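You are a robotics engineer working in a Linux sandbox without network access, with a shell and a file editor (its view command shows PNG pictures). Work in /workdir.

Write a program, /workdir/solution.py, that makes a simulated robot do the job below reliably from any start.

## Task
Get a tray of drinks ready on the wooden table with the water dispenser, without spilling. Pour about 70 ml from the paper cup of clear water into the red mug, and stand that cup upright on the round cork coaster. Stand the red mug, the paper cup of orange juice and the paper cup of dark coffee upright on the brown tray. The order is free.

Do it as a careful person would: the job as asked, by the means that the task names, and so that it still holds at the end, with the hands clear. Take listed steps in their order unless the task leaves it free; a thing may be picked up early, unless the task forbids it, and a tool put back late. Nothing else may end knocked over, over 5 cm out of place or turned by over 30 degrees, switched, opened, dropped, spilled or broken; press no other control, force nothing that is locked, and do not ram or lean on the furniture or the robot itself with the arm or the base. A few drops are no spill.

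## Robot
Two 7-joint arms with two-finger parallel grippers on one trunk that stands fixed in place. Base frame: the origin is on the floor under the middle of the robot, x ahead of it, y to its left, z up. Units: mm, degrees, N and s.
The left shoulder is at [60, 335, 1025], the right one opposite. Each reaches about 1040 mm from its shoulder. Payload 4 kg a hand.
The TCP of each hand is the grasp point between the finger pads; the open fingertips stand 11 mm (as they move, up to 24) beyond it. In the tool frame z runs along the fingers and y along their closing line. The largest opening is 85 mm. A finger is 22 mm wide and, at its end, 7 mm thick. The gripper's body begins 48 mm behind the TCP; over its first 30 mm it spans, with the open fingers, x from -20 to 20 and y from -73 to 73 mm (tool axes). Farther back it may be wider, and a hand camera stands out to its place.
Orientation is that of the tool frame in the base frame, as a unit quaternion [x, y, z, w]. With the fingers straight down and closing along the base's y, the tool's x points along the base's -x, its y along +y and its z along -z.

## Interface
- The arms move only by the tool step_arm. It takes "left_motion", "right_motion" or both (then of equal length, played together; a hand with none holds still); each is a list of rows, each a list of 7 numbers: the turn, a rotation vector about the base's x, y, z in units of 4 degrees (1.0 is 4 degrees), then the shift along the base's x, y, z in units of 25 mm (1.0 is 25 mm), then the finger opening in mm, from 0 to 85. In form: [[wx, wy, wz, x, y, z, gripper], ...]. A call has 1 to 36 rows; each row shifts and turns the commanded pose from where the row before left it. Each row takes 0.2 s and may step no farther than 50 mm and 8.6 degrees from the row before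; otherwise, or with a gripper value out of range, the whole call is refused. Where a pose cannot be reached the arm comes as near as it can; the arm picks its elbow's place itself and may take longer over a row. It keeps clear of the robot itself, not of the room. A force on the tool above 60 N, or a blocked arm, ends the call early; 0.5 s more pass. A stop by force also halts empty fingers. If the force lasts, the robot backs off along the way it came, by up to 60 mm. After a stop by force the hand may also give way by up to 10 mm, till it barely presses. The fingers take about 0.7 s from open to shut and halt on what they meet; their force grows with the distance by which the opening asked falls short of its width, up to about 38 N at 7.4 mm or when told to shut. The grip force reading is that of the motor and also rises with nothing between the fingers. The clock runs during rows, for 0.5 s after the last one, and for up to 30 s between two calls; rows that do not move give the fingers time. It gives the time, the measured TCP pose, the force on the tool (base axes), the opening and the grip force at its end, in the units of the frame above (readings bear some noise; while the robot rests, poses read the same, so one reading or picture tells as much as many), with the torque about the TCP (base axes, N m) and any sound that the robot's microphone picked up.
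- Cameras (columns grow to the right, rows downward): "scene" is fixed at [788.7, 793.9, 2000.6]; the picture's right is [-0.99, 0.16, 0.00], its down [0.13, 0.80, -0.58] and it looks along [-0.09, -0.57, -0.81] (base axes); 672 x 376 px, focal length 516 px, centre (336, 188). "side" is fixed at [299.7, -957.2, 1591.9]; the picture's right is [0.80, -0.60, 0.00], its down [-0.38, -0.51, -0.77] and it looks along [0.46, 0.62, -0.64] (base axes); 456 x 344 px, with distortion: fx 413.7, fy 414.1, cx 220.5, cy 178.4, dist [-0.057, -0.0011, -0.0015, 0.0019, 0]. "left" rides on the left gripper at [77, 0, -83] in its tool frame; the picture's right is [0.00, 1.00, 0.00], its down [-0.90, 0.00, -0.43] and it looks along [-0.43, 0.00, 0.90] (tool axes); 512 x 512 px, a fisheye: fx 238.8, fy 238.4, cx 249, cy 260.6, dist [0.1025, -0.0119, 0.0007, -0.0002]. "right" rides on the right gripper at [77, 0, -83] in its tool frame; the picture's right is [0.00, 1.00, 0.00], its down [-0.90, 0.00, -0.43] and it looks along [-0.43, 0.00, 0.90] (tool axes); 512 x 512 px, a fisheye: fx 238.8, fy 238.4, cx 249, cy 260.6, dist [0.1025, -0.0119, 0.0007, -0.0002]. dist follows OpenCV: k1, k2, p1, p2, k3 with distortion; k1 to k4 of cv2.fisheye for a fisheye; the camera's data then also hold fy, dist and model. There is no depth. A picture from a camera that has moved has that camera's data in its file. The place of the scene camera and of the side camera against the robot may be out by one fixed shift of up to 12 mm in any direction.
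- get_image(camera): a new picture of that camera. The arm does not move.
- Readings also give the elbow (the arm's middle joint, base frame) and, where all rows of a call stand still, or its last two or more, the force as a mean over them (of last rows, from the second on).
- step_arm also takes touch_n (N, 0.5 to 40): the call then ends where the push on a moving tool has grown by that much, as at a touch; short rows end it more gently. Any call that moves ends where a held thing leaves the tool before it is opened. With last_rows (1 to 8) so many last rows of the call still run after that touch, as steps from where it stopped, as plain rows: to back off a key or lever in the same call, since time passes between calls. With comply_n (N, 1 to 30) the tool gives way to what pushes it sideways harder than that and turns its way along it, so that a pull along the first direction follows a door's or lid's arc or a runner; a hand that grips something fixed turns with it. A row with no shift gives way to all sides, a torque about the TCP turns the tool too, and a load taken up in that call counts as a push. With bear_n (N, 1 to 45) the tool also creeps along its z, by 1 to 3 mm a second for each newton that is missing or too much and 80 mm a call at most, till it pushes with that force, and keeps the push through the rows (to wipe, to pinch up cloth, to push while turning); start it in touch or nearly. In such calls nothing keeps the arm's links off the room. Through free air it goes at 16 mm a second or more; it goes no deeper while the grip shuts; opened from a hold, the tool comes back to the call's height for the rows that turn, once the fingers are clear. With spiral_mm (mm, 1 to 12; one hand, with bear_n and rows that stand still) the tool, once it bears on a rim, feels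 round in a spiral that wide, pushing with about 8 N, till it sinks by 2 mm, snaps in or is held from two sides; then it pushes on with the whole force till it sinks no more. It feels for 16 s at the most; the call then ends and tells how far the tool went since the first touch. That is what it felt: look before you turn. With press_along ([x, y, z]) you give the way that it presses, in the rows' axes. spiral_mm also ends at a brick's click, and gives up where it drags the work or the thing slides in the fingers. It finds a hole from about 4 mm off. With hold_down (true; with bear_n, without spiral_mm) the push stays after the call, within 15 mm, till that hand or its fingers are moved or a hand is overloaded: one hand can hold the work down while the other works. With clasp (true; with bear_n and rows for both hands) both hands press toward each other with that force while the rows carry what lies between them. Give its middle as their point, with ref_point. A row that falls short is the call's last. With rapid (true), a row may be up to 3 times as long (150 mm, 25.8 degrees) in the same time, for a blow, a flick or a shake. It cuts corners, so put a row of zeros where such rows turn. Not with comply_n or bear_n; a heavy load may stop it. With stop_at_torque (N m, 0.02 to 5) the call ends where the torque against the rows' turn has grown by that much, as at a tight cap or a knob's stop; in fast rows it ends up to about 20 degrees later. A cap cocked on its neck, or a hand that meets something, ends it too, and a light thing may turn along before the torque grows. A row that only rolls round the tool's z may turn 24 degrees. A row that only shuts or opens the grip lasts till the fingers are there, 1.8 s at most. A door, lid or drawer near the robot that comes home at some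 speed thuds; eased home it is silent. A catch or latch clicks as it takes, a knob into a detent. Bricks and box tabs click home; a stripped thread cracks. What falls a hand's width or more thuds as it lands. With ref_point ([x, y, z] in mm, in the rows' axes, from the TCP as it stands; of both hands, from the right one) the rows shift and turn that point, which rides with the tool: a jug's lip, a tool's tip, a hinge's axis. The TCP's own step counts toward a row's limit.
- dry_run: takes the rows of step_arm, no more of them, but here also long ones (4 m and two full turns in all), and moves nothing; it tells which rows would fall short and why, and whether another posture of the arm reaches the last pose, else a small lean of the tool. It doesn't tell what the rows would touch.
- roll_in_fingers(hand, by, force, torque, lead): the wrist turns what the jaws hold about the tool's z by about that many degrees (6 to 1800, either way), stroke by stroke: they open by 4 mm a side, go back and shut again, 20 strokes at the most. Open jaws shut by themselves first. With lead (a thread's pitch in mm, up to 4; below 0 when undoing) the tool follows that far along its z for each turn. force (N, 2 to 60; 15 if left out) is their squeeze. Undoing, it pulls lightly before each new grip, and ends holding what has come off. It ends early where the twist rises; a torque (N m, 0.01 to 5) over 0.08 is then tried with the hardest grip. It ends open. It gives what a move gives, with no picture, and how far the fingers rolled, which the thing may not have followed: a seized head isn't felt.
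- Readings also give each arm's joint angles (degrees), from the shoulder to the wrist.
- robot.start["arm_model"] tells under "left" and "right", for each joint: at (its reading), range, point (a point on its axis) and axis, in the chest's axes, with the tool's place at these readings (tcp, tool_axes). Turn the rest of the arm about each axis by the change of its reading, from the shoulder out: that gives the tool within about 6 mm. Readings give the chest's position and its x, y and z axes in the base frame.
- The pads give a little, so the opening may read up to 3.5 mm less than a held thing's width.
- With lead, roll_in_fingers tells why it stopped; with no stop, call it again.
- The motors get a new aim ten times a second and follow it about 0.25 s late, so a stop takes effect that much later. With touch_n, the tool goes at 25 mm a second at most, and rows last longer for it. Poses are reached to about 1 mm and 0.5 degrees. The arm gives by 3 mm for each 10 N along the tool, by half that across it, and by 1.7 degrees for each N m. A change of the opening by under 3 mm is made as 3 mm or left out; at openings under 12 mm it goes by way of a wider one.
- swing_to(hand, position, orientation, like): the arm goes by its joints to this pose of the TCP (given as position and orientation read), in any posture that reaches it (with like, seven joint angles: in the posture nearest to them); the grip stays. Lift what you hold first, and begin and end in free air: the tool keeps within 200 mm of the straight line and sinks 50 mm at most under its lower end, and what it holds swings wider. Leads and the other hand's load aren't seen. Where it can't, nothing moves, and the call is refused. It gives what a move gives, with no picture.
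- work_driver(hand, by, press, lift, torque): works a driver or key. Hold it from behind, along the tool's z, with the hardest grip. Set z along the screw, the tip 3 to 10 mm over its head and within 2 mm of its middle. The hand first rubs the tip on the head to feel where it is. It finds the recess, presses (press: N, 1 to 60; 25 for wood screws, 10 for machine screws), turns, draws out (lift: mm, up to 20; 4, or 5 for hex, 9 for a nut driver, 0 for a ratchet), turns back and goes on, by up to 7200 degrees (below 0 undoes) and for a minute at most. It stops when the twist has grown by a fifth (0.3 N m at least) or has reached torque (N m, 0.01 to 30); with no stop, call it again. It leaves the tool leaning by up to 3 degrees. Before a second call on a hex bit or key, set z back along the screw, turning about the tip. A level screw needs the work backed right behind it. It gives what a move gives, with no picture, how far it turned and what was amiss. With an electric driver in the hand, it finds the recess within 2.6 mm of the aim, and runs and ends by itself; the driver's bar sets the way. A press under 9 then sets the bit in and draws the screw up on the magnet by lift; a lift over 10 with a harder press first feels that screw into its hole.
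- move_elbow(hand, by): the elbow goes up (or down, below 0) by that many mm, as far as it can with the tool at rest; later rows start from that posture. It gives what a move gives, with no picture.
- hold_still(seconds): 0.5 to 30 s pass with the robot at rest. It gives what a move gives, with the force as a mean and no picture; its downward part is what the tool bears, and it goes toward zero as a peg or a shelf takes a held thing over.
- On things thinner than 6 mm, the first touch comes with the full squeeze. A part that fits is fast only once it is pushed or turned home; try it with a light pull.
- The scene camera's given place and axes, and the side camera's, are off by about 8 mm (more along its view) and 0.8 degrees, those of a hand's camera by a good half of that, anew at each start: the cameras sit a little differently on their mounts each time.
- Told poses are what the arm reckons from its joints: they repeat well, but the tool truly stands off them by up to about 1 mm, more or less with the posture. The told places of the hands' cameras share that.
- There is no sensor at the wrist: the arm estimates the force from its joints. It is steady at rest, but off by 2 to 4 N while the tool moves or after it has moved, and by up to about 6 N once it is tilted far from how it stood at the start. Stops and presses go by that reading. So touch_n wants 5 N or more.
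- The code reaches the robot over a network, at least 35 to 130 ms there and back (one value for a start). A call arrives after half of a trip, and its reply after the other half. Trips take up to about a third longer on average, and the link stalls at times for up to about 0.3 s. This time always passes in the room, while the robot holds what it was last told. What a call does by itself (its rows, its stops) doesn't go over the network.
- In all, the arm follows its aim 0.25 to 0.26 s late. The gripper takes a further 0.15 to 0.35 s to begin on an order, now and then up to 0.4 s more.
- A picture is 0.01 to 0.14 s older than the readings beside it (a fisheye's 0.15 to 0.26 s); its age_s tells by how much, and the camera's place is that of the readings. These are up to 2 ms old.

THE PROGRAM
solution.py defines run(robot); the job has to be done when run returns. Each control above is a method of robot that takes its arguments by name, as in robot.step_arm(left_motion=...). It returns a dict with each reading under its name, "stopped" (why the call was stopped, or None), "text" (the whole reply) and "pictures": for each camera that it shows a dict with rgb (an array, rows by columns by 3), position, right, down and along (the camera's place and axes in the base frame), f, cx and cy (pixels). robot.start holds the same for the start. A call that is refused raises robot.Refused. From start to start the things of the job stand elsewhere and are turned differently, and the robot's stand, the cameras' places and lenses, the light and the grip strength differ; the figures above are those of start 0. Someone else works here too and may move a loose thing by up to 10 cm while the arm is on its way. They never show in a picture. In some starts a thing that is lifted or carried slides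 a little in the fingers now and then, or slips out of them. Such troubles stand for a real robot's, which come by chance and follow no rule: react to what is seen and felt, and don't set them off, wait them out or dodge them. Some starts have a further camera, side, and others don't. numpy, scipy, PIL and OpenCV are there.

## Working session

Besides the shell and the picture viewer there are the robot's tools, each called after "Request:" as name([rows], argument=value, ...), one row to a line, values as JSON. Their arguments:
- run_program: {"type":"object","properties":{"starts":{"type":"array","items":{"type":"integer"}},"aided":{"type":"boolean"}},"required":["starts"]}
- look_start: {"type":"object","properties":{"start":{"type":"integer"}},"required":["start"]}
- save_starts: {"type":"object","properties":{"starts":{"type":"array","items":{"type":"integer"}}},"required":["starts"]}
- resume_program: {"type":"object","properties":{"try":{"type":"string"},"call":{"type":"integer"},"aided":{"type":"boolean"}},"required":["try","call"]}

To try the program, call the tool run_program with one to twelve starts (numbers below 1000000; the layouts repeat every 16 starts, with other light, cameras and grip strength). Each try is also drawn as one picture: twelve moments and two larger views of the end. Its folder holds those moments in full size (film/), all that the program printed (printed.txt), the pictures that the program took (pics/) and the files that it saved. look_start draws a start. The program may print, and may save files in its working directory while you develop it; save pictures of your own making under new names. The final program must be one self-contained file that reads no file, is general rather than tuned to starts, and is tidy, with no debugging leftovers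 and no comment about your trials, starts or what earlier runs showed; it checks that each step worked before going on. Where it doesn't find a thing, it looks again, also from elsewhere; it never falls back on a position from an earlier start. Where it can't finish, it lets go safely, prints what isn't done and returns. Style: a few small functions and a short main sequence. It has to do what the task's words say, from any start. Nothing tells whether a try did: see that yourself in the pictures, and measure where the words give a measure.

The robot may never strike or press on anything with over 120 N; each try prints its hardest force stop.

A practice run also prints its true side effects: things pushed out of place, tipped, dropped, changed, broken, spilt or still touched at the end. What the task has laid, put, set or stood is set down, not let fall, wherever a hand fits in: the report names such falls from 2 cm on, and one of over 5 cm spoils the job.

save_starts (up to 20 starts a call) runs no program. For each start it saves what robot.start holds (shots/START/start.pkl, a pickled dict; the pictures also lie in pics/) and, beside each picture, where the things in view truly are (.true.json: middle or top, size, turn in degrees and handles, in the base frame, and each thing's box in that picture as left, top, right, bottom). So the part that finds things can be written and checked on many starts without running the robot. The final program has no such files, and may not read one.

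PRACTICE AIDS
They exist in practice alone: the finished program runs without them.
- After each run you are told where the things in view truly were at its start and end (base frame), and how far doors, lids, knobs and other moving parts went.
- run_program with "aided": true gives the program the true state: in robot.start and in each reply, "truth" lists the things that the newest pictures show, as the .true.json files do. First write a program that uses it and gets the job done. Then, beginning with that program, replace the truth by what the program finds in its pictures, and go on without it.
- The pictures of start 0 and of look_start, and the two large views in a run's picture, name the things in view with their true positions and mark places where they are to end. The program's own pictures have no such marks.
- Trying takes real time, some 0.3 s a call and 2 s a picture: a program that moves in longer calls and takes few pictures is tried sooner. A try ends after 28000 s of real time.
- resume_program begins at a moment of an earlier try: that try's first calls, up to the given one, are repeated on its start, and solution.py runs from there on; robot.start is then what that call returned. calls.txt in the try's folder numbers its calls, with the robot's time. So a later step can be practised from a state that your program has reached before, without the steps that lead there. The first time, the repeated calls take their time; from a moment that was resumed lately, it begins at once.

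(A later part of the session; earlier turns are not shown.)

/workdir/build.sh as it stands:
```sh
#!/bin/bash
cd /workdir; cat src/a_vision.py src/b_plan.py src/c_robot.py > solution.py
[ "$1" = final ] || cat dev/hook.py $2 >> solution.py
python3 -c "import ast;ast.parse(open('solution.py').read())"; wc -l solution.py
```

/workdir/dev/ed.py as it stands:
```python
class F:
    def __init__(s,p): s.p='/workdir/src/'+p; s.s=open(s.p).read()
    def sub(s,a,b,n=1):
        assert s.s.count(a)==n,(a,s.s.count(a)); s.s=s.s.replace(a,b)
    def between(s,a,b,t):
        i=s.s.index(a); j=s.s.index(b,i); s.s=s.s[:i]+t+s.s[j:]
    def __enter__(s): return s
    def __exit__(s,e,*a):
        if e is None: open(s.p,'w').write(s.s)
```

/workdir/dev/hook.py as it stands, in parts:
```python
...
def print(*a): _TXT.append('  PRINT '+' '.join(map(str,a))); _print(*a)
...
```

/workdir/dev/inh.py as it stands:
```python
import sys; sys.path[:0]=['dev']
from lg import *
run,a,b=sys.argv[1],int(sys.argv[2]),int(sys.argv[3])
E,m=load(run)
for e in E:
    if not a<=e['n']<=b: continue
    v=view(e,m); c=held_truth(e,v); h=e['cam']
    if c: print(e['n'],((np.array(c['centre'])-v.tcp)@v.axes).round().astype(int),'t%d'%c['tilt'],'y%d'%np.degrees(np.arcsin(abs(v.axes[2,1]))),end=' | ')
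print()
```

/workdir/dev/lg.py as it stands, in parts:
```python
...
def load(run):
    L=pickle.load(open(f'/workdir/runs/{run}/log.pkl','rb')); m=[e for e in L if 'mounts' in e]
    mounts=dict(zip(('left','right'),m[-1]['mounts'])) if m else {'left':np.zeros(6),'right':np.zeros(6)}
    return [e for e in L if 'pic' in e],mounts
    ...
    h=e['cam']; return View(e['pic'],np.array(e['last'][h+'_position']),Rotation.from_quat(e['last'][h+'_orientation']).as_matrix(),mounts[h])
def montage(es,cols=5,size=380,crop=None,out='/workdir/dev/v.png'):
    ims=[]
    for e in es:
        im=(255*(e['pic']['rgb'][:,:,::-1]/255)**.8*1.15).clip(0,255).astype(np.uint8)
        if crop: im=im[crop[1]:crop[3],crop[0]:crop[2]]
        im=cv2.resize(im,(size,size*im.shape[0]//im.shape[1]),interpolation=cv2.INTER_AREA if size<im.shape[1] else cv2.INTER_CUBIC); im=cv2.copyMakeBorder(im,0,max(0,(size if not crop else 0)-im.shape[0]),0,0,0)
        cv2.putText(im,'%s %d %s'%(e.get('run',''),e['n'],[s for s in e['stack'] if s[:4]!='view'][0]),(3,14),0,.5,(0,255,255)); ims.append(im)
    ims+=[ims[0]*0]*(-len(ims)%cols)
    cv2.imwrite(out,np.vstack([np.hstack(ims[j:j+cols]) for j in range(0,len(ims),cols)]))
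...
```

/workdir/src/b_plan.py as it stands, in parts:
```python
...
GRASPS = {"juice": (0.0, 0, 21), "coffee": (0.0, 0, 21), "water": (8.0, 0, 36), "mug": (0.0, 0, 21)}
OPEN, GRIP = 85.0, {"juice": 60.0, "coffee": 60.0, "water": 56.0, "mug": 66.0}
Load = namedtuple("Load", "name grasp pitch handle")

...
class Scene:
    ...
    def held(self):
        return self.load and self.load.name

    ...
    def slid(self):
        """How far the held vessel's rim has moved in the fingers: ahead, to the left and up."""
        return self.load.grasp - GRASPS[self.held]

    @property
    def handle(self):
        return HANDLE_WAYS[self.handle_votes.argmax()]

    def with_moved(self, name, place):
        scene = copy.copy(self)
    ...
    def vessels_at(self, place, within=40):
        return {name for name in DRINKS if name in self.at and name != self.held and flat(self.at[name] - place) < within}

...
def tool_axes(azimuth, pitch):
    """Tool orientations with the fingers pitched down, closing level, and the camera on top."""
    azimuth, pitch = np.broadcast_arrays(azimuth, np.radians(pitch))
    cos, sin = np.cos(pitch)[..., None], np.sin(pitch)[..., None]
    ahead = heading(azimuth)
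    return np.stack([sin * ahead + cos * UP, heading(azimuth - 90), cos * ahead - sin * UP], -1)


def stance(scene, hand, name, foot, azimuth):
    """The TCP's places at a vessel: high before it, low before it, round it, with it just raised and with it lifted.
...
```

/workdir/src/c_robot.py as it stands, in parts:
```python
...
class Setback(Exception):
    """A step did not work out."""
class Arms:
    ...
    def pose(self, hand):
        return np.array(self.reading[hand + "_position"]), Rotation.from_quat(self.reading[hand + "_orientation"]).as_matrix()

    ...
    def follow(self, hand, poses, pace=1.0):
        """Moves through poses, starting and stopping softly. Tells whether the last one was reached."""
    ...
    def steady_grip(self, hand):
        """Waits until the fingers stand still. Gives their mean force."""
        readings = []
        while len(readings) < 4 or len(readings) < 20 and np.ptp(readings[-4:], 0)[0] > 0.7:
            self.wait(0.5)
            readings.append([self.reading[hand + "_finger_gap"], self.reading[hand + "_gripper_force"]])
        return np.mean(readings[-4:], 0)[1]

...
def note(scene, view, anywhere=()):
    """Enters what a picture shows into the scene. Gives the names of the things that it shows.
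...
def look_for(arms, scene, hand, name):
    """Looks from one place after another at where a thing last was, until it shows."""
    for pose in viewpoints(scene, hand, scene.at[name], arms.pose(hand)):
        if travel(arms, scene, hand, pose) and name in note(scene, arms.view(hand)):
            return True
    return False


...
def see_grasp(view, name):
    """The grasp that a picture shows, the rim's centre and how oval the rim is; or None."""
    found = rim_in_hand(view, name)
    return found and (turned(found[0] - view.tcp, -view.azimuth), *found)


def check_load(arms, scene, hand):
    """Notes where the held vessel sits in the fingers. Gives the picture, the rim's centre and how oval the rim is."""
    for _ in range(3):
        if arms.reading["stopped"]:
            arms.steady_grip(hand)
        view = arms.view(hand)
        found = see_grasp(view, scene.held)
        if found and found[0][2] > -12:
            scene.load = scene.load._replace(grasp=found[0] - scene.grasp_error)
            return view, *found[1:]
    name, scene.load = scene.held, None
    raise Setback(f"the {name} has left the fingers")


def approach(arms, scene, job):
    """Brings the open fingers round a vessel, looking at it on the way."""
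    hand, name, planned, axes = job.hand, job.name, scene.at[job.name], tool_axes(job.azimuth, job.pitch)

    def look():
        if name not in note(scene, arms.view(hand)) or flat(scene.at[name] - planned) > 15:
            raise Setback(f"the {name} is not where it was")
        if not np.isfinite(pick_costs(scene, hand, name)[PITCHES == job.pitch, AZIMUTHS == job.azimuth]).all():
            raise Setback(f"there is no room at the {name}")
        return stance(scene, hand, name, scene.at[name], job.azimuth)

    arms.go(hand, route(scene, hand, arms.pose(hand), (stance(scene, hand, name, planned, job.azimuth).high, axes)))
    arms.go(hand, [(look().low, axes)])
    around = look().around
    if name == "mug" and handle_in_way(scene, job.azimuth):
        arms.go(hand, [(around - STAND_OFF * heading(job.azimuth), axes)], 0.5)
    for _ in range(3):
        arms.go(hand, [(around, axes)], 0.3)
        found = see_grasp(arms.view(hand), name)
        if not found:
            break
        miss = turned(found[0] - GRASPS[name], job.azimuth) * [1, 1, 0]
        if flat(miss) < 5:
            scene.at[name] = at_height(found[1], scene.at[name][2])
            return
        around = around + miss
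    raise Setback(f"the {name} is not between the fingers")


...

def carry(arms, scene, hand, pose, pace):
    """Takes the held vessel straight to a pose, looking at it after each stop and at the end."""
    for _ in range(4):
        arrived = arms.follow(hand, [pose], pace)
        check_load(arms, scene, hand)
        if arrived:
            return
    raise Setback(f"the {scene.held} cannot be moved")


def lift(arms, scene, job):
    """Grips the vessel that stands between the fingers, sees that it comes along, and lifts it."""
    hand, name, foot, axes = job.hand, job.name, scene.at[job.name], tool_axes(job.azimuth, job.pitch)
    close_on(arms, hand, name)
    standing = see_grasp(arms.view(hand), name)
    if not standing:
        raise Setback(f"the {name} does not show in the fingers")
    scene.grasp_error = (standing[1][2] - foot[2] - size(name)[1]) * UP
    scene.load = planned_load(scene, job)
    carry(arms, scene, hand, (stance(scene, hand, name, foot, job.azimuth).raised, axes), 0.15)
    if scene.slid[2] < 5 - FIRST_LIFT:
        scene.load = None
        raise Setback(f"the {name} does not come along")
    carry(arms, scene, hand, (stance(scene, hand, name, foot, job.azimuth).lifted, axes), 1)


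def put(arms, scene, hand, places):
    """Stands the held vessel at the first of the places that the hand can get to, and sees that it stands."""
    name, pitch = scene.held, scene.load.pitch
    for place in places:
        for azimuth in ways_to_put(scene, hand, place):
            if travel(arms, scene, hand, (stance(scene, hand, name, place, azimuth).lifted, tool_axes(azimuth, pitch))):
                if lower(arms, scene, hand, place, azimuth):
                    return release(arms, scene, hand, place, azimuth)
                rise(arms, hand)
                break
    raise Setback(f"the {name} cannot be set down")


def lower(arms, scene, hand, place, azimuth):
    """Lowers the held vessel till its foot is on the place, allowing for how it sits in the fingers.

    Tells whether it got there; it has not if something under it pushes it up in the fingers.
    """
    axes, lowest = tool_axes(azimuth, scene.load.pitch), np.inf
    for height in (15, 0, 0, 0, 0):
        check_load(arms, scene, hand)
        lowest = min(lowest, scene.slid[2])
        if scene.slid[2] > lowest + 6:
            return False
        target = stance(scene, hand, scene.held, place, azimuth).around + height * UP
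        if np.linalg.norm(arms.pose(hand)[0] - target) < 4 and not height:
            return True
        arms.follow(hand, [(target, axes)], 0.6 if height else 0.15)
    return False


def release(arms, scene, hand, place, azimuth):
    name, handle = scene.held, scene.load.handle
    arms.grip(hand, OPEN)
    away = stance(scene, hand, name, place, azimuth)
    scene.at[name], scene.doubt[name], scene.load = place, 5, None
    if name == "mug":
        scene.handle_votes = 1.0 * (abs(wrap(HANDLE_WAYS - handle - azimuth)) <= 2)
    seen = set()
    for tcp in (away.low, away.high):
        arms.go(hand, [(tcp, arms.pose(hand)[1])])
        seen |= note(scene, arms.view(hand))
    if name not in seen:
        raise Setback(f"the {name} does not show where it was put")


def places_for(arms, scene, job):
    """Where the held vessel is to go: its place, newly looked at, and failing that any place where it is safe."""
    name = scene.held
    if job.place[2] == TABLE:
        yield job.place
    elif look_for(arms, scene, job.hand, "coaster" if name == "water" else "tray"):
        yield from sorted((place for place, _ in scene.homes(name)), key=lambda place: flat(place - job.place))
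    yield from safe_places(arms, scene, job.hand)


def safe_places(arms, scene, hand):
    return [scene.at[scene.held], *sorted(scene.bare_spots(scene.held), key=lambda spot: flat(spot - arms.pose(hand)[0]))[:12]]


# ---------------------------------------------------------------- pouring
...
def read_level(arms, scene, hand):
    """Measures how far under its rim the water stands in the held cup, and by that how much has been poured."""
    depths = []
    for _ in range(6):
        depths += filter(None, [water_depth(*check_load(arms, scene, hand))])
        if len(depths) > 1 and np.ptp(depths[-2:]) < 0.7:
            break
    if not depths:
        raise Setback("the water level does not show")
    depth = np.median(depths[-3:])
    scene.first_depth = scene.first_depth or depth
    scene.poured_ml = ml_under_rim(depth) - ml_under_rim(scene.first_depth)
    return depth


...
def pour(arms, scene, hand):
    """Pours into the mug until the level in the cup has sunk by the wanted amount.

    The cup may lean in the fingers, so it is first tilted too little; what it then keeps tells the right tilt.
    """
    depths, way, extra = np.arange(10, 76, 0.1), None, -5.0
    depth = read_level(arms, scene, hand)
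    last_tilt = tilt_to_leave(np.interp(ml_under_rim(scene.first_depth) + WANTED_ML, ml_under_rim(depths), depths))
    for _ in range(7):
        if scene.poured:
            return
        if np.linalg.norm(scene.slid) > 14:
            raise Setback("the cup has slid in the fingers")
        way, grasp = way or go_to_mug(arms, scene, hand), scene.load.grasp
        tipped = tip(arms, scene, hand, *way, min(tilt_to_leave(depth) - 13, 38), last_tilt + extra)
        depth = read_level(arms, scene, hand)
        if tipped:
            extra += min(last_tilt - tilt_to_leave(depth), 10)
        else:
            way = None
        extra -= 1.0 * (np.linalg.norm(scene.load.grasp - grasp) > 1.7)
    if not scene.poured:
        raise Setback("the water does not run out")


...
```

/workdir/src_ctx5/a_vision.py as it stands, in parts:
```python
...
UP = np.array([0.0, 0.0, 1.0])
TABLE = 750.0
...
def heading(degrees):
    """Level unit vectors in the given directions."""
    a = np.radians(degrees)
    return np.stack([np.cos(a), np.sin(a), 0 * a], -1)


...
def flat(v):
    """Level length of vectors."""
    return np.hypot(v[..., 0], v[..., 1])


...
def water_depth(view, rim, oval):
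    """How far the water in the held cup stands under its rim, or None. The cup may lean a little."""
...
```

```bash
cd /workdir && python3 dev/cl.py 026_start9 104 124 | head -c 900; echo; echo; python3 dev/cl.py 030_start206 | head -c 900; echo;  python3 dev/cl.py 030_start206 34 90 | head -c 2500; python3 - <<'EOF'
import glob,re,numpy as np
lo=[]
for f in sorted(glob.glob('runs/0[23]*/log.txt')):
    if int(f[5:8])<25 or f[5:8]=='027': continue
    F=[(float(m[1]),float(m[2])) for m in re.finditer(r'hold ([\d.]+)/([\d.]+)\n',open(f).read())]
    x=np.array([b for a,b in F if a<65]); m=np.convolve(x,np.ones(4)/4,'valid'); lo.append('%s %.1f/%.1f'%(f[6:-8].replace('_start','_'),m.min(),x.min()))
print(*lo,sep='; ')
EOF
```

```text
104 t197.2 travel[569,-130,990] g54.8/1.7 | h 54.8/1.4 | note coaster[649. 140.8 756. ] coffee[860.4 159.9 750. ] handle 60 | 108 t201.4 travel[637,106,938] g54.5/0.0 | heard: thud / STOP 10 (right hand) LEFT | h 54.5/0.1,54.5/0.1,54.5/0.1,54.5/0.1,54.5/0.2 | inhand water [-5.3 -1. 9.2] 1.00 | 116 t208.6 travel[639,132,932] g54.5/0.1 | h 54.5/0.0 | inhand water None | h 54.5/0.2 | inhand water None | h 54.5/0.0 | inhand water None | PRINT Setback: the water has left the fingers | 123 t214.3 grip[639,132,932] g85.2/0.0



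24 JOB left water p50 az-20 [621.2 199.3 756. ] c15 | 44 PRINT Setback: the water does not come along | 
54 JOB left water p50 az-30 [621.2 199.3 756. ] c15 | 93 LEVEL 31.7 poured 0.0 | 106 TIP True [-100. -65. 34.8 62.2] | 110 LEVEL 56.3 poured 62.4 | 117 TIP True [-100. -65. 38. 63.4] | 121 LEVEL 57.8 poured 65.8 | 
146 JOB left coffee p40 az-10 [ 650. -200. 750.] c33 | 
191 JOB right coffee p40 az10 [ 748.6 -509.9 754. ] c0 | 212 stop 8 (right) LEFT | 
246 JOB left juice p40 az0 [ 650. -200. 750.] c33 | 
291 JOB right juice p40 az10 [ 620.4 -615.2 754. ] c0 | 309 stop 3 (right) LEFT | 318 PRINT Setback: the juice does not come along | 
328 JOB right juice p40 az20 [ 620.4 -615.2 754. ] c0 | 353 stop 6 (right) LEFT | 
384 JOB right mug p50 az40 [ 640. -508.5 754. ] c9 | 449 PRINT Poured 66 ml of 70 ml.

34 t74.5 grip[767,61,794] g66.4/0.0 | 35 t75.6 grip[767,61,794] g56.8/2.3 | h 56.8/1.9,56.8/2.3,56.8/1.4,56.8/1.7,56.8/1.9 | inhand water [ 9.6 -0. 33.8] 0.93 | 42 t83.5 carry[768,60,808] g53.6/20.0 | h 56.8/3.1 | inhand water [ 6.8 -0.5 17.5] 0.87 | PRINT Setback: the water does not come along | 45 t86.2 grip[768,60,808] g85.1/0.0 | 46 t88.3 shift_to[768,60,935] g85.1/0.0 | 48 t90.5 travel[681,92,990] g85.1/0.1 | note coffee[942.3 193.4 750. ] juice[811.9 364.8 750. ] other mug[1048.1 300.1 750. ] tray[ 662. -532.7 754. ] water[775.1 57.2 750. ] handle 244 | 52 t99.3 travel[251,862,1096] g85.1/0.1 | 53 t100.3 swing[251,861,1094] g85.1/0.0 | JOB left water p50 az-30 [621.2 199.3 756. ] c15 | 55 t108.0 approach[720,89,920] g85.1/0.1 | note coffee[942.2 192.9 750. ] water[775.1 57.2 750. ] handle 244 | 58 t111.1 approach[720,89,865] g85.1/0.1 | note coffee[942.1 192.8 750. ] water[774.6 57.5 750. ] handle 244 | 61 t115.0 approach[768,62,793] g85.1/0.1 | inhand water [ 8.3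 0.1 34.8] 0.97 | 64 t117.6 grip[768,62,793] g66.4/0.1 | 65 t118.7 grip[768,61,794] g56.8/1.7 | h 56.0/0.0,56.3/0.8,56.3/0.5,56.3/0.4 | 70 t124.2 grip[768,62,794] g66.4/0.0 | 71 t125.4 grip[768,61,794] g56.8/1.3 | h 56.8/1.2,56.8/1.5,56.8/0.9,56.8/1.1 | 76 t130.7 grip[768,61,794] g66.9/0.0 | 77 t131.8 grip[768,61,794] g54.1/3.7 | h 56.8/2.8,56.3/0.8,56.3/1.2,56.3/1.1,56.3/1.2 | inhand water [ 9.1 -0.1 33.3] 0.92 | 84 t138.7 carry[768,62,808] g56.3/1.0 | h 56.3/0.9 | inhand water [ 9.6 -0.3 31.4] 0.92 | 87 t142.3 carry[768,62,921] g56.3/0.6 | h 56.3/1.1 | inhand water [ 9.9 -0.1 30.9] 0.92
25_12 1.0/0.9; 25_6 1.7/1.3; 25_7 1.0/0.7; 25_9 1.4/1.0; 26_10 1.6/1.3; 26_11 1.0/0.6; 26_13 1.3/1.2; 26_14 1.2/0.8; 26_15 1.5/0.8; 26_9 0.1/0.0; 28_1 1.2/1.0; 28_14 1.5/1.0; 28_5 1.5/1.2; 28_9 1.5/1.2; 29_100 1.2/1.0; 29_102 1.0/0.5; 29_104 1.0/0.8; 29_107 1.4/1.2; 29_111 1.6/1.0; 29_112 1.0/0.0; 29_114 1.4/1.0; 29_115 0.8/0.3; 30_0 1.3/1.1; 30_201 1.3/1.1; 30_202 1.5/1.0; 30_205 0.9/0.4; 30_206 0.4/0.0; 30_215 1.5/1.2
```

```bash
cd /workdir && cat > dev/jump.py <<'EOF'
"""true jumps of things that no hand was holding"""
import sys,glob,pickle,numpy as np
for f in sorted(sum((glob.glob('runs/%s*/log.pkl'%p) for p in sys.argv[1:]),[])):
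    try: L=[e for e in pickle.load(open(f,'rb')) if isinstance(e,dict) and e.get('truth')]
    except Exception: continue
    known=[]; out=[]; 
    for k,e in enumerate(L):
        tcp=np.array(e['last'][e['cam']+'_position']); held=e['last'][e['cam']+'_finger_gap']<83
        for t in e['truth']:
            if t['name'] not in('paper cup','mug','coaster','tray'): continue
            p=np.array(t.get('centre',t.get('top')))
            if not any(n==t['name'] and np.linalg.norm((p-q)[:2])<15 for n,q in known):
                if k>5 and not(held and np.linalg.norm(p-tcp)<90): out.append('%d:%s%s tcp%s'%(e['n'],t['name'],p.astype(int).tolist(),tcp.astype(int).tolist()))
                known.append((t['name'],p))
    if out: print(f[5:-8],*out[:3])
EOF
python3 dev/jump.py 00 01 02 03 | cut -c1-260
```

```text
007_start0 44:paper cup[1045, -935, 842] tcp[932, -596, 938] 60:mug[1150, 232, 797] tcp[872, 224, 933] 126:mug[708, -6, 797] tcp[704, -76, 875]
008_start0 47:paper cup[1045, -935, 842] tcp[932, -596, 938] 63:mug[1150, 232, 797] tcp[877, 224, 933]
008_start4 33:mug[1100, 332, 797] tcp[697, 323, 809]
013_start5 110:mug[681, -142, 797] tcp[429, -93, 989]
017_start0 56:paper cup[1045, -935, 842] tcp[930, -595, 939] 77:mug[1150, 232, 797] tcp[854, 61, 915]
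017_start3 227:paper cup[995, -835, 842] tcp[735, -511, 953]
017_start4 33:mug[1100, 332, 797] tcp[698, 323, 809]
018_start5 221:paper cup[666, 34, 796] tcp[613, 65, 894]
018_start6 165:paper cup[995, -885, 829] tcp[660, -585, 815] 187:mug[990, 38, 797] tcp[969, 27, 823]
018_start7 34:mug[1100, 282, 797] tcp[681, 321, 808] 56:paper cup[995, -885, 842] tcp[925, -540, 937]
018_start8 31:mug[1050, 282, 797] tcp[616, 249, 864]
022_start5 67:paper cup[804, 225, 790] tcp[886, 173, 934]
022_start7 32:mug[1100, 282, 797] tcp[682, 319, 809]
025_start6 196:paper cup[995, -885, 842] tcp[661, -583, 829] 221:mug[993, 32, 797] tcp[968, 27, 824]
025_start7 138:paper cup[995, -885, 842] tcp[926, -541, 938]
025_start9 149:paper cup[945, -885, 842] tcp[754, -574, 940]
026_start10 136:paper cup[995, -935, 842] tcp[906, -558, 937]
026_start13 138:paper cup[995, -935, 842] tcp[752, -574, 938]
026_start14 351:paper cup[945, -885, 842] tcp[622, -613, 938]
026_start15 62:paper cup[695, -1385, 842] tcp[398, -1064, 938]
026_start9 114:paper cup[696, -345, 779] tcp[636, 105, 937] 315:paper cup[945, -885, 842] tcp[753, -575, 942]
028_start14 285:paper cup[945, -885, 842] tcp[621, -613, 942]
028_start9 63:paper cup[945, -885, 842] tcp[753, -575, 939]
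029_start100 33:mug[1100, 332, 797] tcp[698, 323, 808]
029_start102 159:paper cup[995, -885, 829] tcp[661, -585, 827] 184:mug[989, 40, 797] tcp[967, 27, 823]
029_start104 31:mug[1050, 282, 797] tcp[612, 248, 864]
029_start111 55:paper cup[695, -1385, 842] tcp[397, -1066, 939]
029_start112 56:paper cup[1045, -935, 842] tcp[933, -598, 938] 77:mug[1150, 232, 797] tcp[856, 57, 919]
029_start115 234:paper cup[995, -835, 842] tcp[734, -511, 953]
030_start0 56:paper cup[1045, -935, 842] tcp[933, -597, 939] 77:mug[1150, 232, 797] tcp[859, 57, 918]
030_start201 56:paper cup[945, -885, 842] tcp[754, -574, 940]
030_start202 34:mug[1100, 232, 797] tcp[661, 290, 809] 230:paper cup[995, -935, 842] tcp[805, -595, 938]
030_start205 56:paper cup[995, -935, 842] tcp[752, -573, 938]
030_start206 367:paper cup[945, -885, 842] tcp[620, -614, 939]
030_start215 34:mug[1100, 282, 797] tcp[681, 322, 809] 56:paper cup[995, -885, 842] tcp[926, -539, 938]
```

```bash
cd /workdir && cat > /tmp/e1.py <<'EOF'
import sys; sys.path.insert(0,'/workdir/dev')
from ed import F
with F('b_plan.py') as f:
    f.sub('''        return self.load.grasp - GRASPS[self.held]

''','''        return self.load.grasp - GRASPS[self.held]

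    @property
    def badly_held(self):
        return np.linalg.norm(self.slid) > 14

''')
with F('c_robot.py') as f:
    f.between('def check_load(','def approach(','''def check_load(arms, scene, hand):
    """Notes where the held vessel sits in the fingers. If its rim shows, gives the picture, its centre and how oval it is."""
    for _ in range(3):
        if arms.reading["stopped"]:
            arms.steady_grip(hand)
        view = arms.view(hand)
        found = see_grasp(view, scene.held)
        if found and (found[0][2] > -12 or arms.steady_grip(hand) > IDLE_FORCE):
            scene.load = scene.load._replace(grasp=found[0] - scene.grasp_error)
            return view, *found[1:]
    if arms.steady_grip(hand) < IDLE_FORCE:
        name, scene.load = scene.held, None
        raise Setback(f"the {name} has left the fingers")


''')
    f.between('def carry(','def lift(','''def carry(arms, scene, hand, pose, pace):
    """Takes the held vessel straight to a pose, looking at it after each stop. Tells whether it got there well held."""
    for _ in range(4):
        arrived = arms.follow(hand, [pose], pace)
        check_load(arms, scene, hand)
        if arrived or scene.badly_held:
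            return not scene.badly_held
    return False


''')
    f.sub('''    carry(arms, scene, hand, (stance(scene, hand, name, foot, job.azimuth).lifted, axes), 1)
''','''    if not carry(arms, scene, hand, (stance(scene, hand, name, foot, job.azimuth).lifted, axes), 1):
        if lower(arms, scene, hand, foot, job.azimuth):
            release(arms, scene, hand, foot, job.azimuth)
        raise Setback(f"the {name} cannot be lifted with this grip")
''')
    f.sub('''                if lower(arms, scene, hand, place, azimuth):
                    return release(arms, scene, hand, place, azimuth)
''','''                if unchanged(arms, scene, hand, place) and lower(arms, scene, hand, place, azimuth):
                    return release(arms, scene, hand, place, azimuth)
''')
    f.between('def lower(','def release(','''def unchanged(arms, scene, hand, place):
    """Looks whether the things round a place are still where they were."""
    before = dict(scene.at)
    seen = note(scene, arms.view(hand)) & set(before)
    return not any(flat(scene.at[name] - before[name]) > 15 and flat(scene.at[name] - place) < 200 for name in seen)


def lower(arms, scene, hand, place, azimuth):
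    """Lowers the held vessel till its foot is on the place, allowing for how it sits in the fingers.

    Tells whether it got there; it has not if something under it pushes it up in the fingers.
    """
    axes, lowest = tool_axes(azimuth, scene.load.pitch), np.inf
    for _ in range(5):
        check_load(arms, scene, hand)
        lowest = min(lowest, scene.slid[2])
        target = stance(scene, hand, scene.held, place, azimuth).around
        way = np.linalg.norm(arms.pose(hand)[0] - target)
        if way < 4 or scene.slid[2] > lowest + 6:
            return way < 4
        arms.follow(hand, [(target + 15 * UP * (way > 35), axes)], 0.6 if way > 35 else 0.15)
    return False


''')
    f.between('def places_for(','def safe_places(','''def places_for(arms, scene, job):
    """Where the held vessel is to go: its place, newly looked at, and failing that any place where it is safe."""
    base = "coaster" if job.name == "water" else "tray"
    if job.place[2] == TABLE:
        yield job.place
    for _ in range(2 * (job.place[2] > TABLE)):
        if look_for(arms, scene, job.hand, base):
            seen_at = scene.at[base]
            homes = sorted((place for place, _ in scene.homes(job.name)), key=lambda place: flat(place - job.place))
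            yield from (place for place in homes if flat(scene.at[base] - seen_at) < 15)
    yield from safe_places(arms, scene, job.hand)


''')
    f.sub('''        depths += filter(None, [water_depth(*check_load(arms, scene, hand))])
''','''        seen = check_load(arms, scene, hand)
        depths += filter(None, [seen and water_depth(*seen)])
''')
    f.sub('if np.linalg.norm(scene.slid) > 14:','if scene.badly_held:')
with F('b_plan.py') as f:
    f.sub('''Load = namedtuple''','''IDLE_FORCE = 0.3
Load = namedtuple''')
EOF
python3 /tmp/e1.py && ./build.sh dev; cat dev/e_far.py | head -30
```

```text
1328 solution.py
def _run(robot):
    arms=Arms(robot); h='left'; arms.opening[h]=66.0
    def say(t):
        r=arms.reading; p,A=arms.pose(h)
        print(t,p.round(0),'d%.0f'%flat(p-SHOULDER[h]),'pitch %.1f'%np.degrees(np.arcsin(-A[2,2])),np.round(r[h+'_joint angles']).astype(int),np.round(r[h+'_wrist_force']).astype(int),r['stopped'] and 'STOP')
    p0,A=arms.pose(h); u=heading(bearing(p0-SHOULDER[h])); say('start')
    arms.follow(h,[(p0-50*u+10*UP,A)],0.3); say('back')
    arms.follow(h,[(p0-50*u+60*UP,A)],0.5); say('up')
    for d in (-30,-15,0,15):
        arms.follow(h,[(p0+d*u+60*UP,A)],0.3); say('out %d'%d)
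        arms.follow(h,[(p0+d*u+110*UP,A)],0.5); say('  up')
        arms.follow(h,[(p0+d*u+60*UP,A)],0.5)
```

```bash
cd /workdir && cat > dev/e_inj.py <<'EOF'
# beliefs made stale on purpose, as if someone had moved the thing
_rng=np.random.default_rng(); _done=set()
def _stale(scene,name,tag,lo=40,hi=100):
    if tag in _done: return
    _done.add(tag)
    for _ in range(50):
        d=_rng.uniform(lo,hi)*heading(_rng.uniform(0,360)); p=scene.at[name]+d
        if not scene.vessels_at(p,95)-{name} or name in('tray','coaster'): break
    scene.at[name]=p; print('INJ',tag,d.round())
_approach=approach
def approach(arms,scene,job):
    _stale(scene,job.name,'pick '+job.name); return _approach(arms,scene,job)
_look_for=look_for
def look_for(arms,scene,hand,name):
    r=_look_for(arms,scene,hand,name)
    if r and scene.load and (name!='tray' or not scene.vessels_at(scene.at['tray'],130)): _stale(scene,name,'aim '+name)
    return r
EOF
./build.sh dev dev/e_inj.py
```

```text
1345 solution.py
```

Request:
run_program(starts=[301,307,306], aided=true)

```text
start 301: the program ran to its end; ended at 783 s after 538 calls; force stops 0; side effects: none; picture: runs/031_start301/film.png
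truly, at the start (base frame, mm): paper cup middle [879.0, 20.0, 790.0], turned 8.0 degrees; mug middle [659.0, -54.0, 797.0], turned -39.0 degrees; coaster top [692.0, 130.0, 756.0], turned 28.0 degrees; tray top [679.0, -521.0, 754.0], turned -12.0 degrees; paper cup middle [847.0, 157.0, 790.0], turned 158.0 degrees; paper cup middle [955.0, 201.0, 790.0], turned -125.0 degrees; coaster middle [692.0, 130.0, 753.0], turned 28.0 degrees
truly, at the end (base frame, mm): paper cup middle [692.0, 131.0, 796.0], turned -22.0 degrees; mug middle [619.0, -547.0, 801.0], turned -59.0 degrees; coaster top [692.0, 131.0, 756.0], turned 28.0 degrees; tray top [697.0, -514.0, 754.0], turned -12.0 degrees; paper cup middle [771.0, -567.0, 794.0], turned 90.0 degrees; paper cup middle [705.0, -479.0, 794.0], turned -175.0 degrees
truly, parts that move: dispenser power switch turns from -12 (shut) to 12 (open) degrees: -12 at the start, -12 to -12 on the way, -12 at the end; cold tap lever turns from 0 (shut) to 13 (open) degrees: -0 at the start, -0 to -0 on the way, -0 at the end; dispenser heat switch turns from -12 (shut) to 12 (open) degrees: -12 at the start, -12 to -12 on the way, -12 at the end; hot tap lever turns from 0 (shut) to 13 (open) degrees: -0 at the start, -0 to -0 on the way, -0 at the end
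INJ pick juice [-59. -13.   0.]
Setback: the juice is not where it was
INJ aim tray [53. 41.  0.]
INJ pick water [ -5. -78.   0.]
Setback: the water is not where it was
INJ aim mug [ 27. -64.   0.]
INJ aim coaster [  5. -74.   0.]
INJ pick coffee [ 3. 79.  0.]
Setback: the coffee is not where it was
INJ pick mug [-26. -62.   0.]
Setback: the mug is not where it was
Poured 66 ml of 70 ml.

start 307: the program ran to its end; ended at 744 s after 484 calls; force stops 0; side effects: cup tipped; spilled 92 ml or g; cup was dropped, not set down; something was spilt; picture: runs/031_start307/film.png
truly, at the start (base frame, mm): paper cup middle [795.0, 164.0, 790.0], turned -27.0 degrees; mug middle [663.0, -146.0, 797.0], turned 61.0 degrees; coaster top [668.0, 163.0, 756.0], turned -155.0 degrees; tray top [717.0, -424.0, 754.0], turned 78.0 degrees; paper cup middle [846.0, 395.0, 790.0], turned 29.0 degrees; paper cup middle [965.0, 259.0, 790.0], turned -6.0 degrees
truly, at the end (base frame, mm): paper cup middle [714.0, -215.0, 779.0], turned -136.0 degrees; mug middle [661.0, -144.0, 797.0], turned 62.0 degrees; coaster top [668.0, 163.0, 756.0], turned -155.0 degrees; tray top [717.0, -425.0, 754.0], turned 78.0 degrees; paper cup middle [683.0, -419.0, 794.0], turned -35.0 degrees; paper cup middle [771.0, -354.0, 794.0], turned -138.0 degrees
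truly, parts that move: dispenser power switch turns from -12 (shut) to 12 (open) degrees: -12 at the start, -12 to -12 on the way, -12 at the end; cold tap lever turns from 0 (shut) to 13 (open) degrees: -0 at the start, -0 to -0 on the way, -0 at the end; dispenser heat switch turns from -12 (shut) to 12 (open) degrees: -12 at the start, -12 to -12 on the way, -12 at the end; hot tap lever turns from 0 (shut) to 13 (open) degrees: -0 at the start, -0 to -0 on the way, -0 at the end
INJ pick water [ 43. -68.   0.]
Setback: the water is not where it was
INJ aim mug [ -8. -94.   0.]
Setback: the water has left the fingers
INJ pick juice [15. 46.  0.]
Setback: the juice is not where it was
INJ pick coffee [-29. -37.   0.]
Setback: the coffee is not where it was
INJ aim tray [-53.   7.   0.]
Poured 0 ml of 70 ml.
Not done: the water does not stand ready on the coaster.
Not done: the mug does not stand ready on the tray.

start 306: the program ran to its end; ended at 776 s after 529 calls; force stops 0; side effects: none; picture: runs/031_start306/film.png
truly, at the start (base frame, mm): paper cup middle [443.0, -398.0, 790.0], turned 45.0 degrees; mug middle [430.0, -581.0, 797.0], turned 156.0 degrees; coaster top [402.0, -258.0, 756.0], turned 155.0 degrees; tray top [299.0, -930.0, 754.0], turned -50.0 degrees; paper cup middle [655.0, -144.0, 790.0], turned 178.0 degrees; paper cup middle [559.0, -274.0, 790.0], turned 119.0 degrees; hot tap lever middle [543.0, -585.0, 913.0], turned to -0.0 degrees (shut 0.0, open 13.0); cold tap lever middle [543.0, -679.0, 913.0], turned to -0.0 degrees (shut 0.0, open 13.0); water dispenser middle [656.0, -632.0, 933.0], turned -90.0 degrees; dispenser power switch middle [627.0, -775.0, 990.0], turned to -12.0 degrees (shut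 -12.0, open 12.0); dispenser heat switch middle [669.0, -775.0, 990.0], turned to -12.0 degrees (shut -12.0, open 12.0); drip grille middle [547.0, -632.0, 776.0], turned -90.0 degrees; drip tray middle [546.0, -632.0, 767.0], turned -90.0 degrees; coaster middle [402.0, -258.0, 753.0], turned 155.0 degrees
truly, at the end (base frame, mm): paper cup middle [402.0, -259.0, 796.0], turned 60.0 degrees; mug middle [213.0, -874.0, 801.0], turned 106.0 degrees; coaster top [402.0, -258.0, 756.0], turned 155.0 degrees; tray top [299.0, -930.0, 754.0], turned -50.0 degrees; paper cup middle [327.0, -908.0, 794.0], turned 108.0 degrees; paper cup middle [326.0, -1017.0, 794.0], turned 69.0 degrees; serving tray middle [299.0, -930.0, 761.0], turned -50.0 degrees; cold tap lever middle [543.0, -679.0, 913.0], turned to -0.0 degrees (shut 0.0, open 13.0); dispenser power switch middle [627.0, -775.0, 990.0], turned to -12.0 degrees (shut -12.0, open 12.0); dispenser heat switch middle [669.0, -775.0, 990.0], turned to -12.0 degrees (shut -12.0, open 12.0); hot tap lever middle [543.0, -585.0, 913.0], turned to -0.0 degrees (shut 0.0, open 13.0)
truly, parts that move: hot tap lever turns from 0 (shut) to 13 (open) degrees: -0 at the start, -0 to -0 on the way, -0 at the end; cold tap lever turns from 0 (shut) to 13 (open) degrees: -0 at the start, -0 to -0 on the way, -0 at the end; dispenser power switch turns from -12 (shut) to 12 (open) degrees: -12 at the start, -12 to -12 on the way, -12 at the end; dispenser heat switch turns from -12 (shut) to 12 (open) degrees: -12 at the start, -12 to -12 on the way, -12 at the end; upper desk drawer slides from 0 (shut) to 270 (open) mm: 0 at the start, 0 to 0 on the way, 0 at the end
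INJ pick coffee [-33. -26.   0.]
Setback: the coffee is not where it was
INJ aim tray [  8. -71.   0.]
INJ pick water [ 11. -65.   0.]
Setback: the water is not where it was
INJ pick juice [-77.  23.   0.]
Setback: the juice is not where it was
INJ aim mug [ 38. -54.   0.]
Setback: the cup cannot be brought to the mug
INJ aim coaster [ 40. -88.   0.]
INJ pick mug [ 39. -64.   0.]
Setback: the mug is not where it was
Poured 67 ml of 70 ml.
```

```bash
cd /workdir && python3 dev/cl.py 031_start307 | head -c 900; echo; python3 dev/cl.py 031_start307 48 112 | head -c 4200; echo;  python3 dev/inh.py 031_start307 48 112
```

```text
24 JOB right water p40 az30 [668.3 163.5 756. ] c12 | 24 PRINT INJ pick water [ 43. -68. 0.] | 28 PRINT Setback: the water is not where it was | 
38 JOB right water p40 az40 [668.3 163.5 756. ] c12 | 66 LEVEL 34.0 poured 0.0 | 70 PRINT INJ aim mug [ -8. -94. 0.] | 73 stop 9 (right) LEFT | 75 TIP False [-40. -65. 36.6 64.1] | 85 PRINT Setback: the water has left the fingers | 
238 JOB left juice p20 az0 [ 770.3 -351.2 754. ] c22 | 238 PRINT INJ pick juice [15. 46. 0.] | 241 PRINT Setback: the juice is not where it was | 
250 JOB left coffee p20 az-10 [ 770.3 -351.2 754. ] c22 | 250 PRINT INJ pick coffee [-29. -37. 0.] | 253 PRINT Setback: the coffee is not where it was | 
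262 JOB left juice p20 az10 [ 770.3 -351.2 754. ] c22 | 280 stop 1 (left) LEFT | 296 PRINT INJ aim tray [-53. 7. 0.] | 
320 JOB right juice p40 az0 [ 753.5 -432.4 754. ] c0 | 
370 JOB left coffee p30 az0 [650. 0. 750.] 
inhand water [ 7.7 -0.1 36.2] 1.00 | 49 t106.7 grip[790,159,794] g66.0/0.0 | 50 t108.0 grip[790,159,795] g56.7/2.4 | h 56.7/2.0,56.7/2.3,56.7/1.7,56.7/1.8,56.7/2.3 | inhand water [ 8.5 -1.2 36.3] 0.91 | 57 t115.4 carry[789,159,807] g56.7/2.3 | h 56.7/1.9 | inhand water [ 7.8 -1.3 36.6] 0.91 | 60 t119.3 carry[790,160,920] g56.7/1.4 | h 56.7/2.0 | inhand water [ 8.2 -1.2 36.4] 0.91 | h 56.7/2.3 | inhand water [ 8.2 -1.2 36.4] 0.91 | depth 33.95 | h 56.7/1.4 | inhand water [ 8.2 -1.2 36.4] 0.91 | depth 34.0 | LEVEL 34.0 poured 0.0 | 68 t129.0 travel[574,114,990] g56.7/1.7 | h 56.7/1.5 | note coffee[967.1 260. 750. ] juice[847.2 396.5 750. ] mug[ 653.8 -160.6 750. ] tray[ 717.4 -422.8 754. ] handle 60 | PRINT INJ aim mug [ -8. -94. 0.] | 72 t134.8 travel[652,-202,919] g56.7/2.2 | 73 t137.0 swing[656,-189,883] g56.4/0.5 | STOP 9 (right hand) LEFT | 74 t140.0 swing[652,-202,919] g56.4/0.1 | h 56.1/0.1 | TIP False [-40. -65. 36.6 64.1] | h 56.1/0.0 | inhand water None | h 56.1/0.1 | inhand water None | h 56.1/0.0 | inhand water None | h 56.1/0.0,56.1/0.1,56.1/0.1,56.1/0.0 | PRINT Setback: the water has left the fingers | 86 t152.2 grip[652,-202,919] g85.2/0.1 | 88 t156.9 travel[605,4,990] g85.2/0.1 | note coaster[668.1 163.2 756. ] coffee[967.1 260. 750. ] handle 60 | 92 t161.0 travel[746,7,990] g85.2/0.0 | note coffee[967.1 260. 750. ] juice[847.2 396.5 750. ] handle 60 | 96 t164.8 travel[719,100,990] g85.2/0.1 | note coaster[667.9 163.3 756. ] coffee[967.1 260. 750. ] juice[847.2 396.5 750. ] handle 60 | 100 t169.0 travel[561,78,991] g85.2/0.0 | note coaster[667.9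 163.3 756. ] coffee[967.1 260. 750. ] juice[847.2 396.5 750. ] mug[ 652.3 -160.9 750. ] handle 60 | 104 t173.3 travel[634,142,990] g85.2/0.0 | note coaster[668.8 163. 756. ] coffee[967.1 260. 750. ] juice[847.2 396.5 750. ] handle 60 | 108 t178.5 travel[674,54,991] g85.2/0.0 | note coffee[967.1 260. 750. ] juice[847.2 396.5 750. ] handle 60 | 112 t184.0 travel[762,70,990] g85.2/0.0

48 [ 1 -1  8] t0 y0 | 56 [2 0 9] t0 y0 | 59 [1 1 9] t0 y0 | 62 [1 0 9] t0 y0 | 64 [1 0 9] t0 y0 | 66 [1 0 9] t0 y0 | 70 [3 1 9] t0 y0 | 
```

```bash
cd /workdir && python3 dev/cl.py 031_start301 | head -c 700; echo; python3 dev/cl.py 031_start301 66 112 | head -c 3500
```

```text
24 JOB right juice p30 az20 [ 750.1 -569.3 754. ] c2 | 24 PRINT INJ pick juice [-59. -13. 0.] | 28 PRINT Setback: the juice is not where it was | 
38 JOB right juice p30 az30 [ 750.1 -569.3 754. ] c3 | 66 PRINT INJ aim tray [53. 41. 0.] | 79 stop 8 (right) LEFT | 92 stop 3 (right) LEFT | 103 stop 1 (right) LEFT | 
137 JOB left water p40 az-20 [687.2 133.3 756. ] c12 | 137 PRINT INJ pick water [ -5. -78. 0.] | 141 PRINT Setback: the water is not where it was | 
151 JOB right juice p40 az-20 [ 768.9 -561.7 754. ] c0 | 
201 JOB right water p40 az20 [687.2 133.3 756. ] c12 | 229 LEVEL 28.2 poured 0.0 | 233 PRINT INJ aim mug [ 27. -64. 0.] | 240 TIP False [70. 65. 32.1 59.3] | 244 LEVEL 28.4 pou
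note tray[ 678.4 -519.7 754. ] water[876.8 21.4 750. ] handle 324 | PRINT INJ aim tray [53. 41. 0.] | 68 t130.6 travel[805,-532,940] g61.2/1.7 | h 61.2/1.4 | note handle 324 | h 61.2/1.5 | inhand juice [ 1.9 0.9 19.2] 0.92 | 73 t135.9 lower[806,-532,830] g61.6/2.7 | h 61.2/2.6 | inhand juice [-0.5 1.1 22.4] 0.91 | 76 t139.6 lower[805,-531,811] g60.8/2.6 | h 60.8/2.4 | inhand juice [-3.7 0.9 35.4] 0.88 | 79 t143.3 shift_to[806,-531,934] g60.4/1.8 | STOP 8 (right hand) LEFT | 81 t145.6 travel[739,-445,922] g60.4/1.2 | h 60.4/0.8 | note handle 324 | h 60.4/1.5 | inhand juice [-3.6 1.1 25.3] 0.93 | 86 t150.6 lower[739,-445,824] g60.8/1.8 | h 60.8/1.4 | inhand juice [-3.7 0.5 27.1] 0.94 | 89 t153.7 lower[741,-444,815] F[-2,-2,11] g63.6/7.8 | h 63.2/6.3 | inhand juice [-4.1 -0.4 31. ] 0.98 | 92 t156.8 lower[737,-443,794] g60.0/0.8 | STOP 3 (right hand) LEFT | h 60.0/0.6,60.0/0.3,60.0/0.0,60.0/0.2,60.0/0.5 | inhand juice [ 18. -9.5 -29.8] 0.93 | h 60.0/0.4,60.0/0.5,60.0/0.2,60.0/0.8 | 103 t167.8 lower[738,-442,798] g60.0/0.0 | STOP 1 (right hand) LEFT | h 60.0/0.1,60.0/0.7,60.0/0.7,60.0/0.2,60.0/0.2 | inhand juice [ 9.9 -8.4 -19.9] 1.06
```

```bash
cd /workdir && python3 dev/cl.py 031_start301 112 137 | head -c 1800; echo; python3 dev/inh.py 031_start301 66 137; python3 - <<'EOF'
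import sys; sys.path[:0]=['dev']
from lg import *
E,m=load('031_start301'); a=[e for e in E if 68<e['n']<135]
E,m=load('031_start307'); b=[e for e in E if 69<e['n']<82]
montage((a[:11]+b)[:15],cols=5,size=300)
EOF
```

```text
h 60.0/0.6,60.0/0.3 | 114 t180.7 shift_to[738,-442,935] g60.0/0.6 | 116 t183.2 travel[649,-491,978] g60.0/1.1 | h 60.0/0.5 | note handle 324 | h 60.0/1.2 | inhand juice [-2.2 0.5 33.8] 0.95 | 121 t188.8 lower[644,-499,814] g60.0/0.6 | h 60.0/0.7 | inhand juice [-1.9 0. 30.2] 0.95 | 124 t191.7 lower[645,-498,803] g60.4/1.2 | h 60.4/1.0 | inhand juice [-2.3 0.3 30.6] 0.95 | 127 t194.5 grip[645,-498,803] g85.2/0.1 | 128 t196.5 release[595,-470,859] g85.2/0.0 | note juice[ 641.9 -494. 754. ] handle 324 | 131 t199.7 release[595,-471,928] g85.2/0.1 | note juice[ 641.9 -494. 754. ] handle 324 | 135 t205.9 travel[251,-861,1095] g85.2/0.1 | 136 t206.9 swing[252,-861,1095] g85.2/0.0 | JOB left water p40 az-20 [687.2 133.3 756. ] c12 | PRINT INJ pick water [ -5. -78. 0.]

66 [-16   1  12] t0 y0 | 70 [-16   1  12] t0 y0 | 72 [-16   0  12] t0 y0 | 75 [-15   0  10] t3 y0 | 78 [-3  1  9] t20 y0 | 83 [-14   0   4] t2 y0 | 85 [-14   0   4] t2 y0 | 88 [-12   0   3] t1 y0 | 91 [-9  0  0] t2 y0 | 98 [13  1 -7] t7 y0 | 109 [10  0 -7] t7 y0 | 118 [-5 -1  1] t2 y0 | 120 [-6 -1  1] t2 y0 | 123 [-8  0  2] t3 y0 | 126 [-8  0  3] t2 y0 | 
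```

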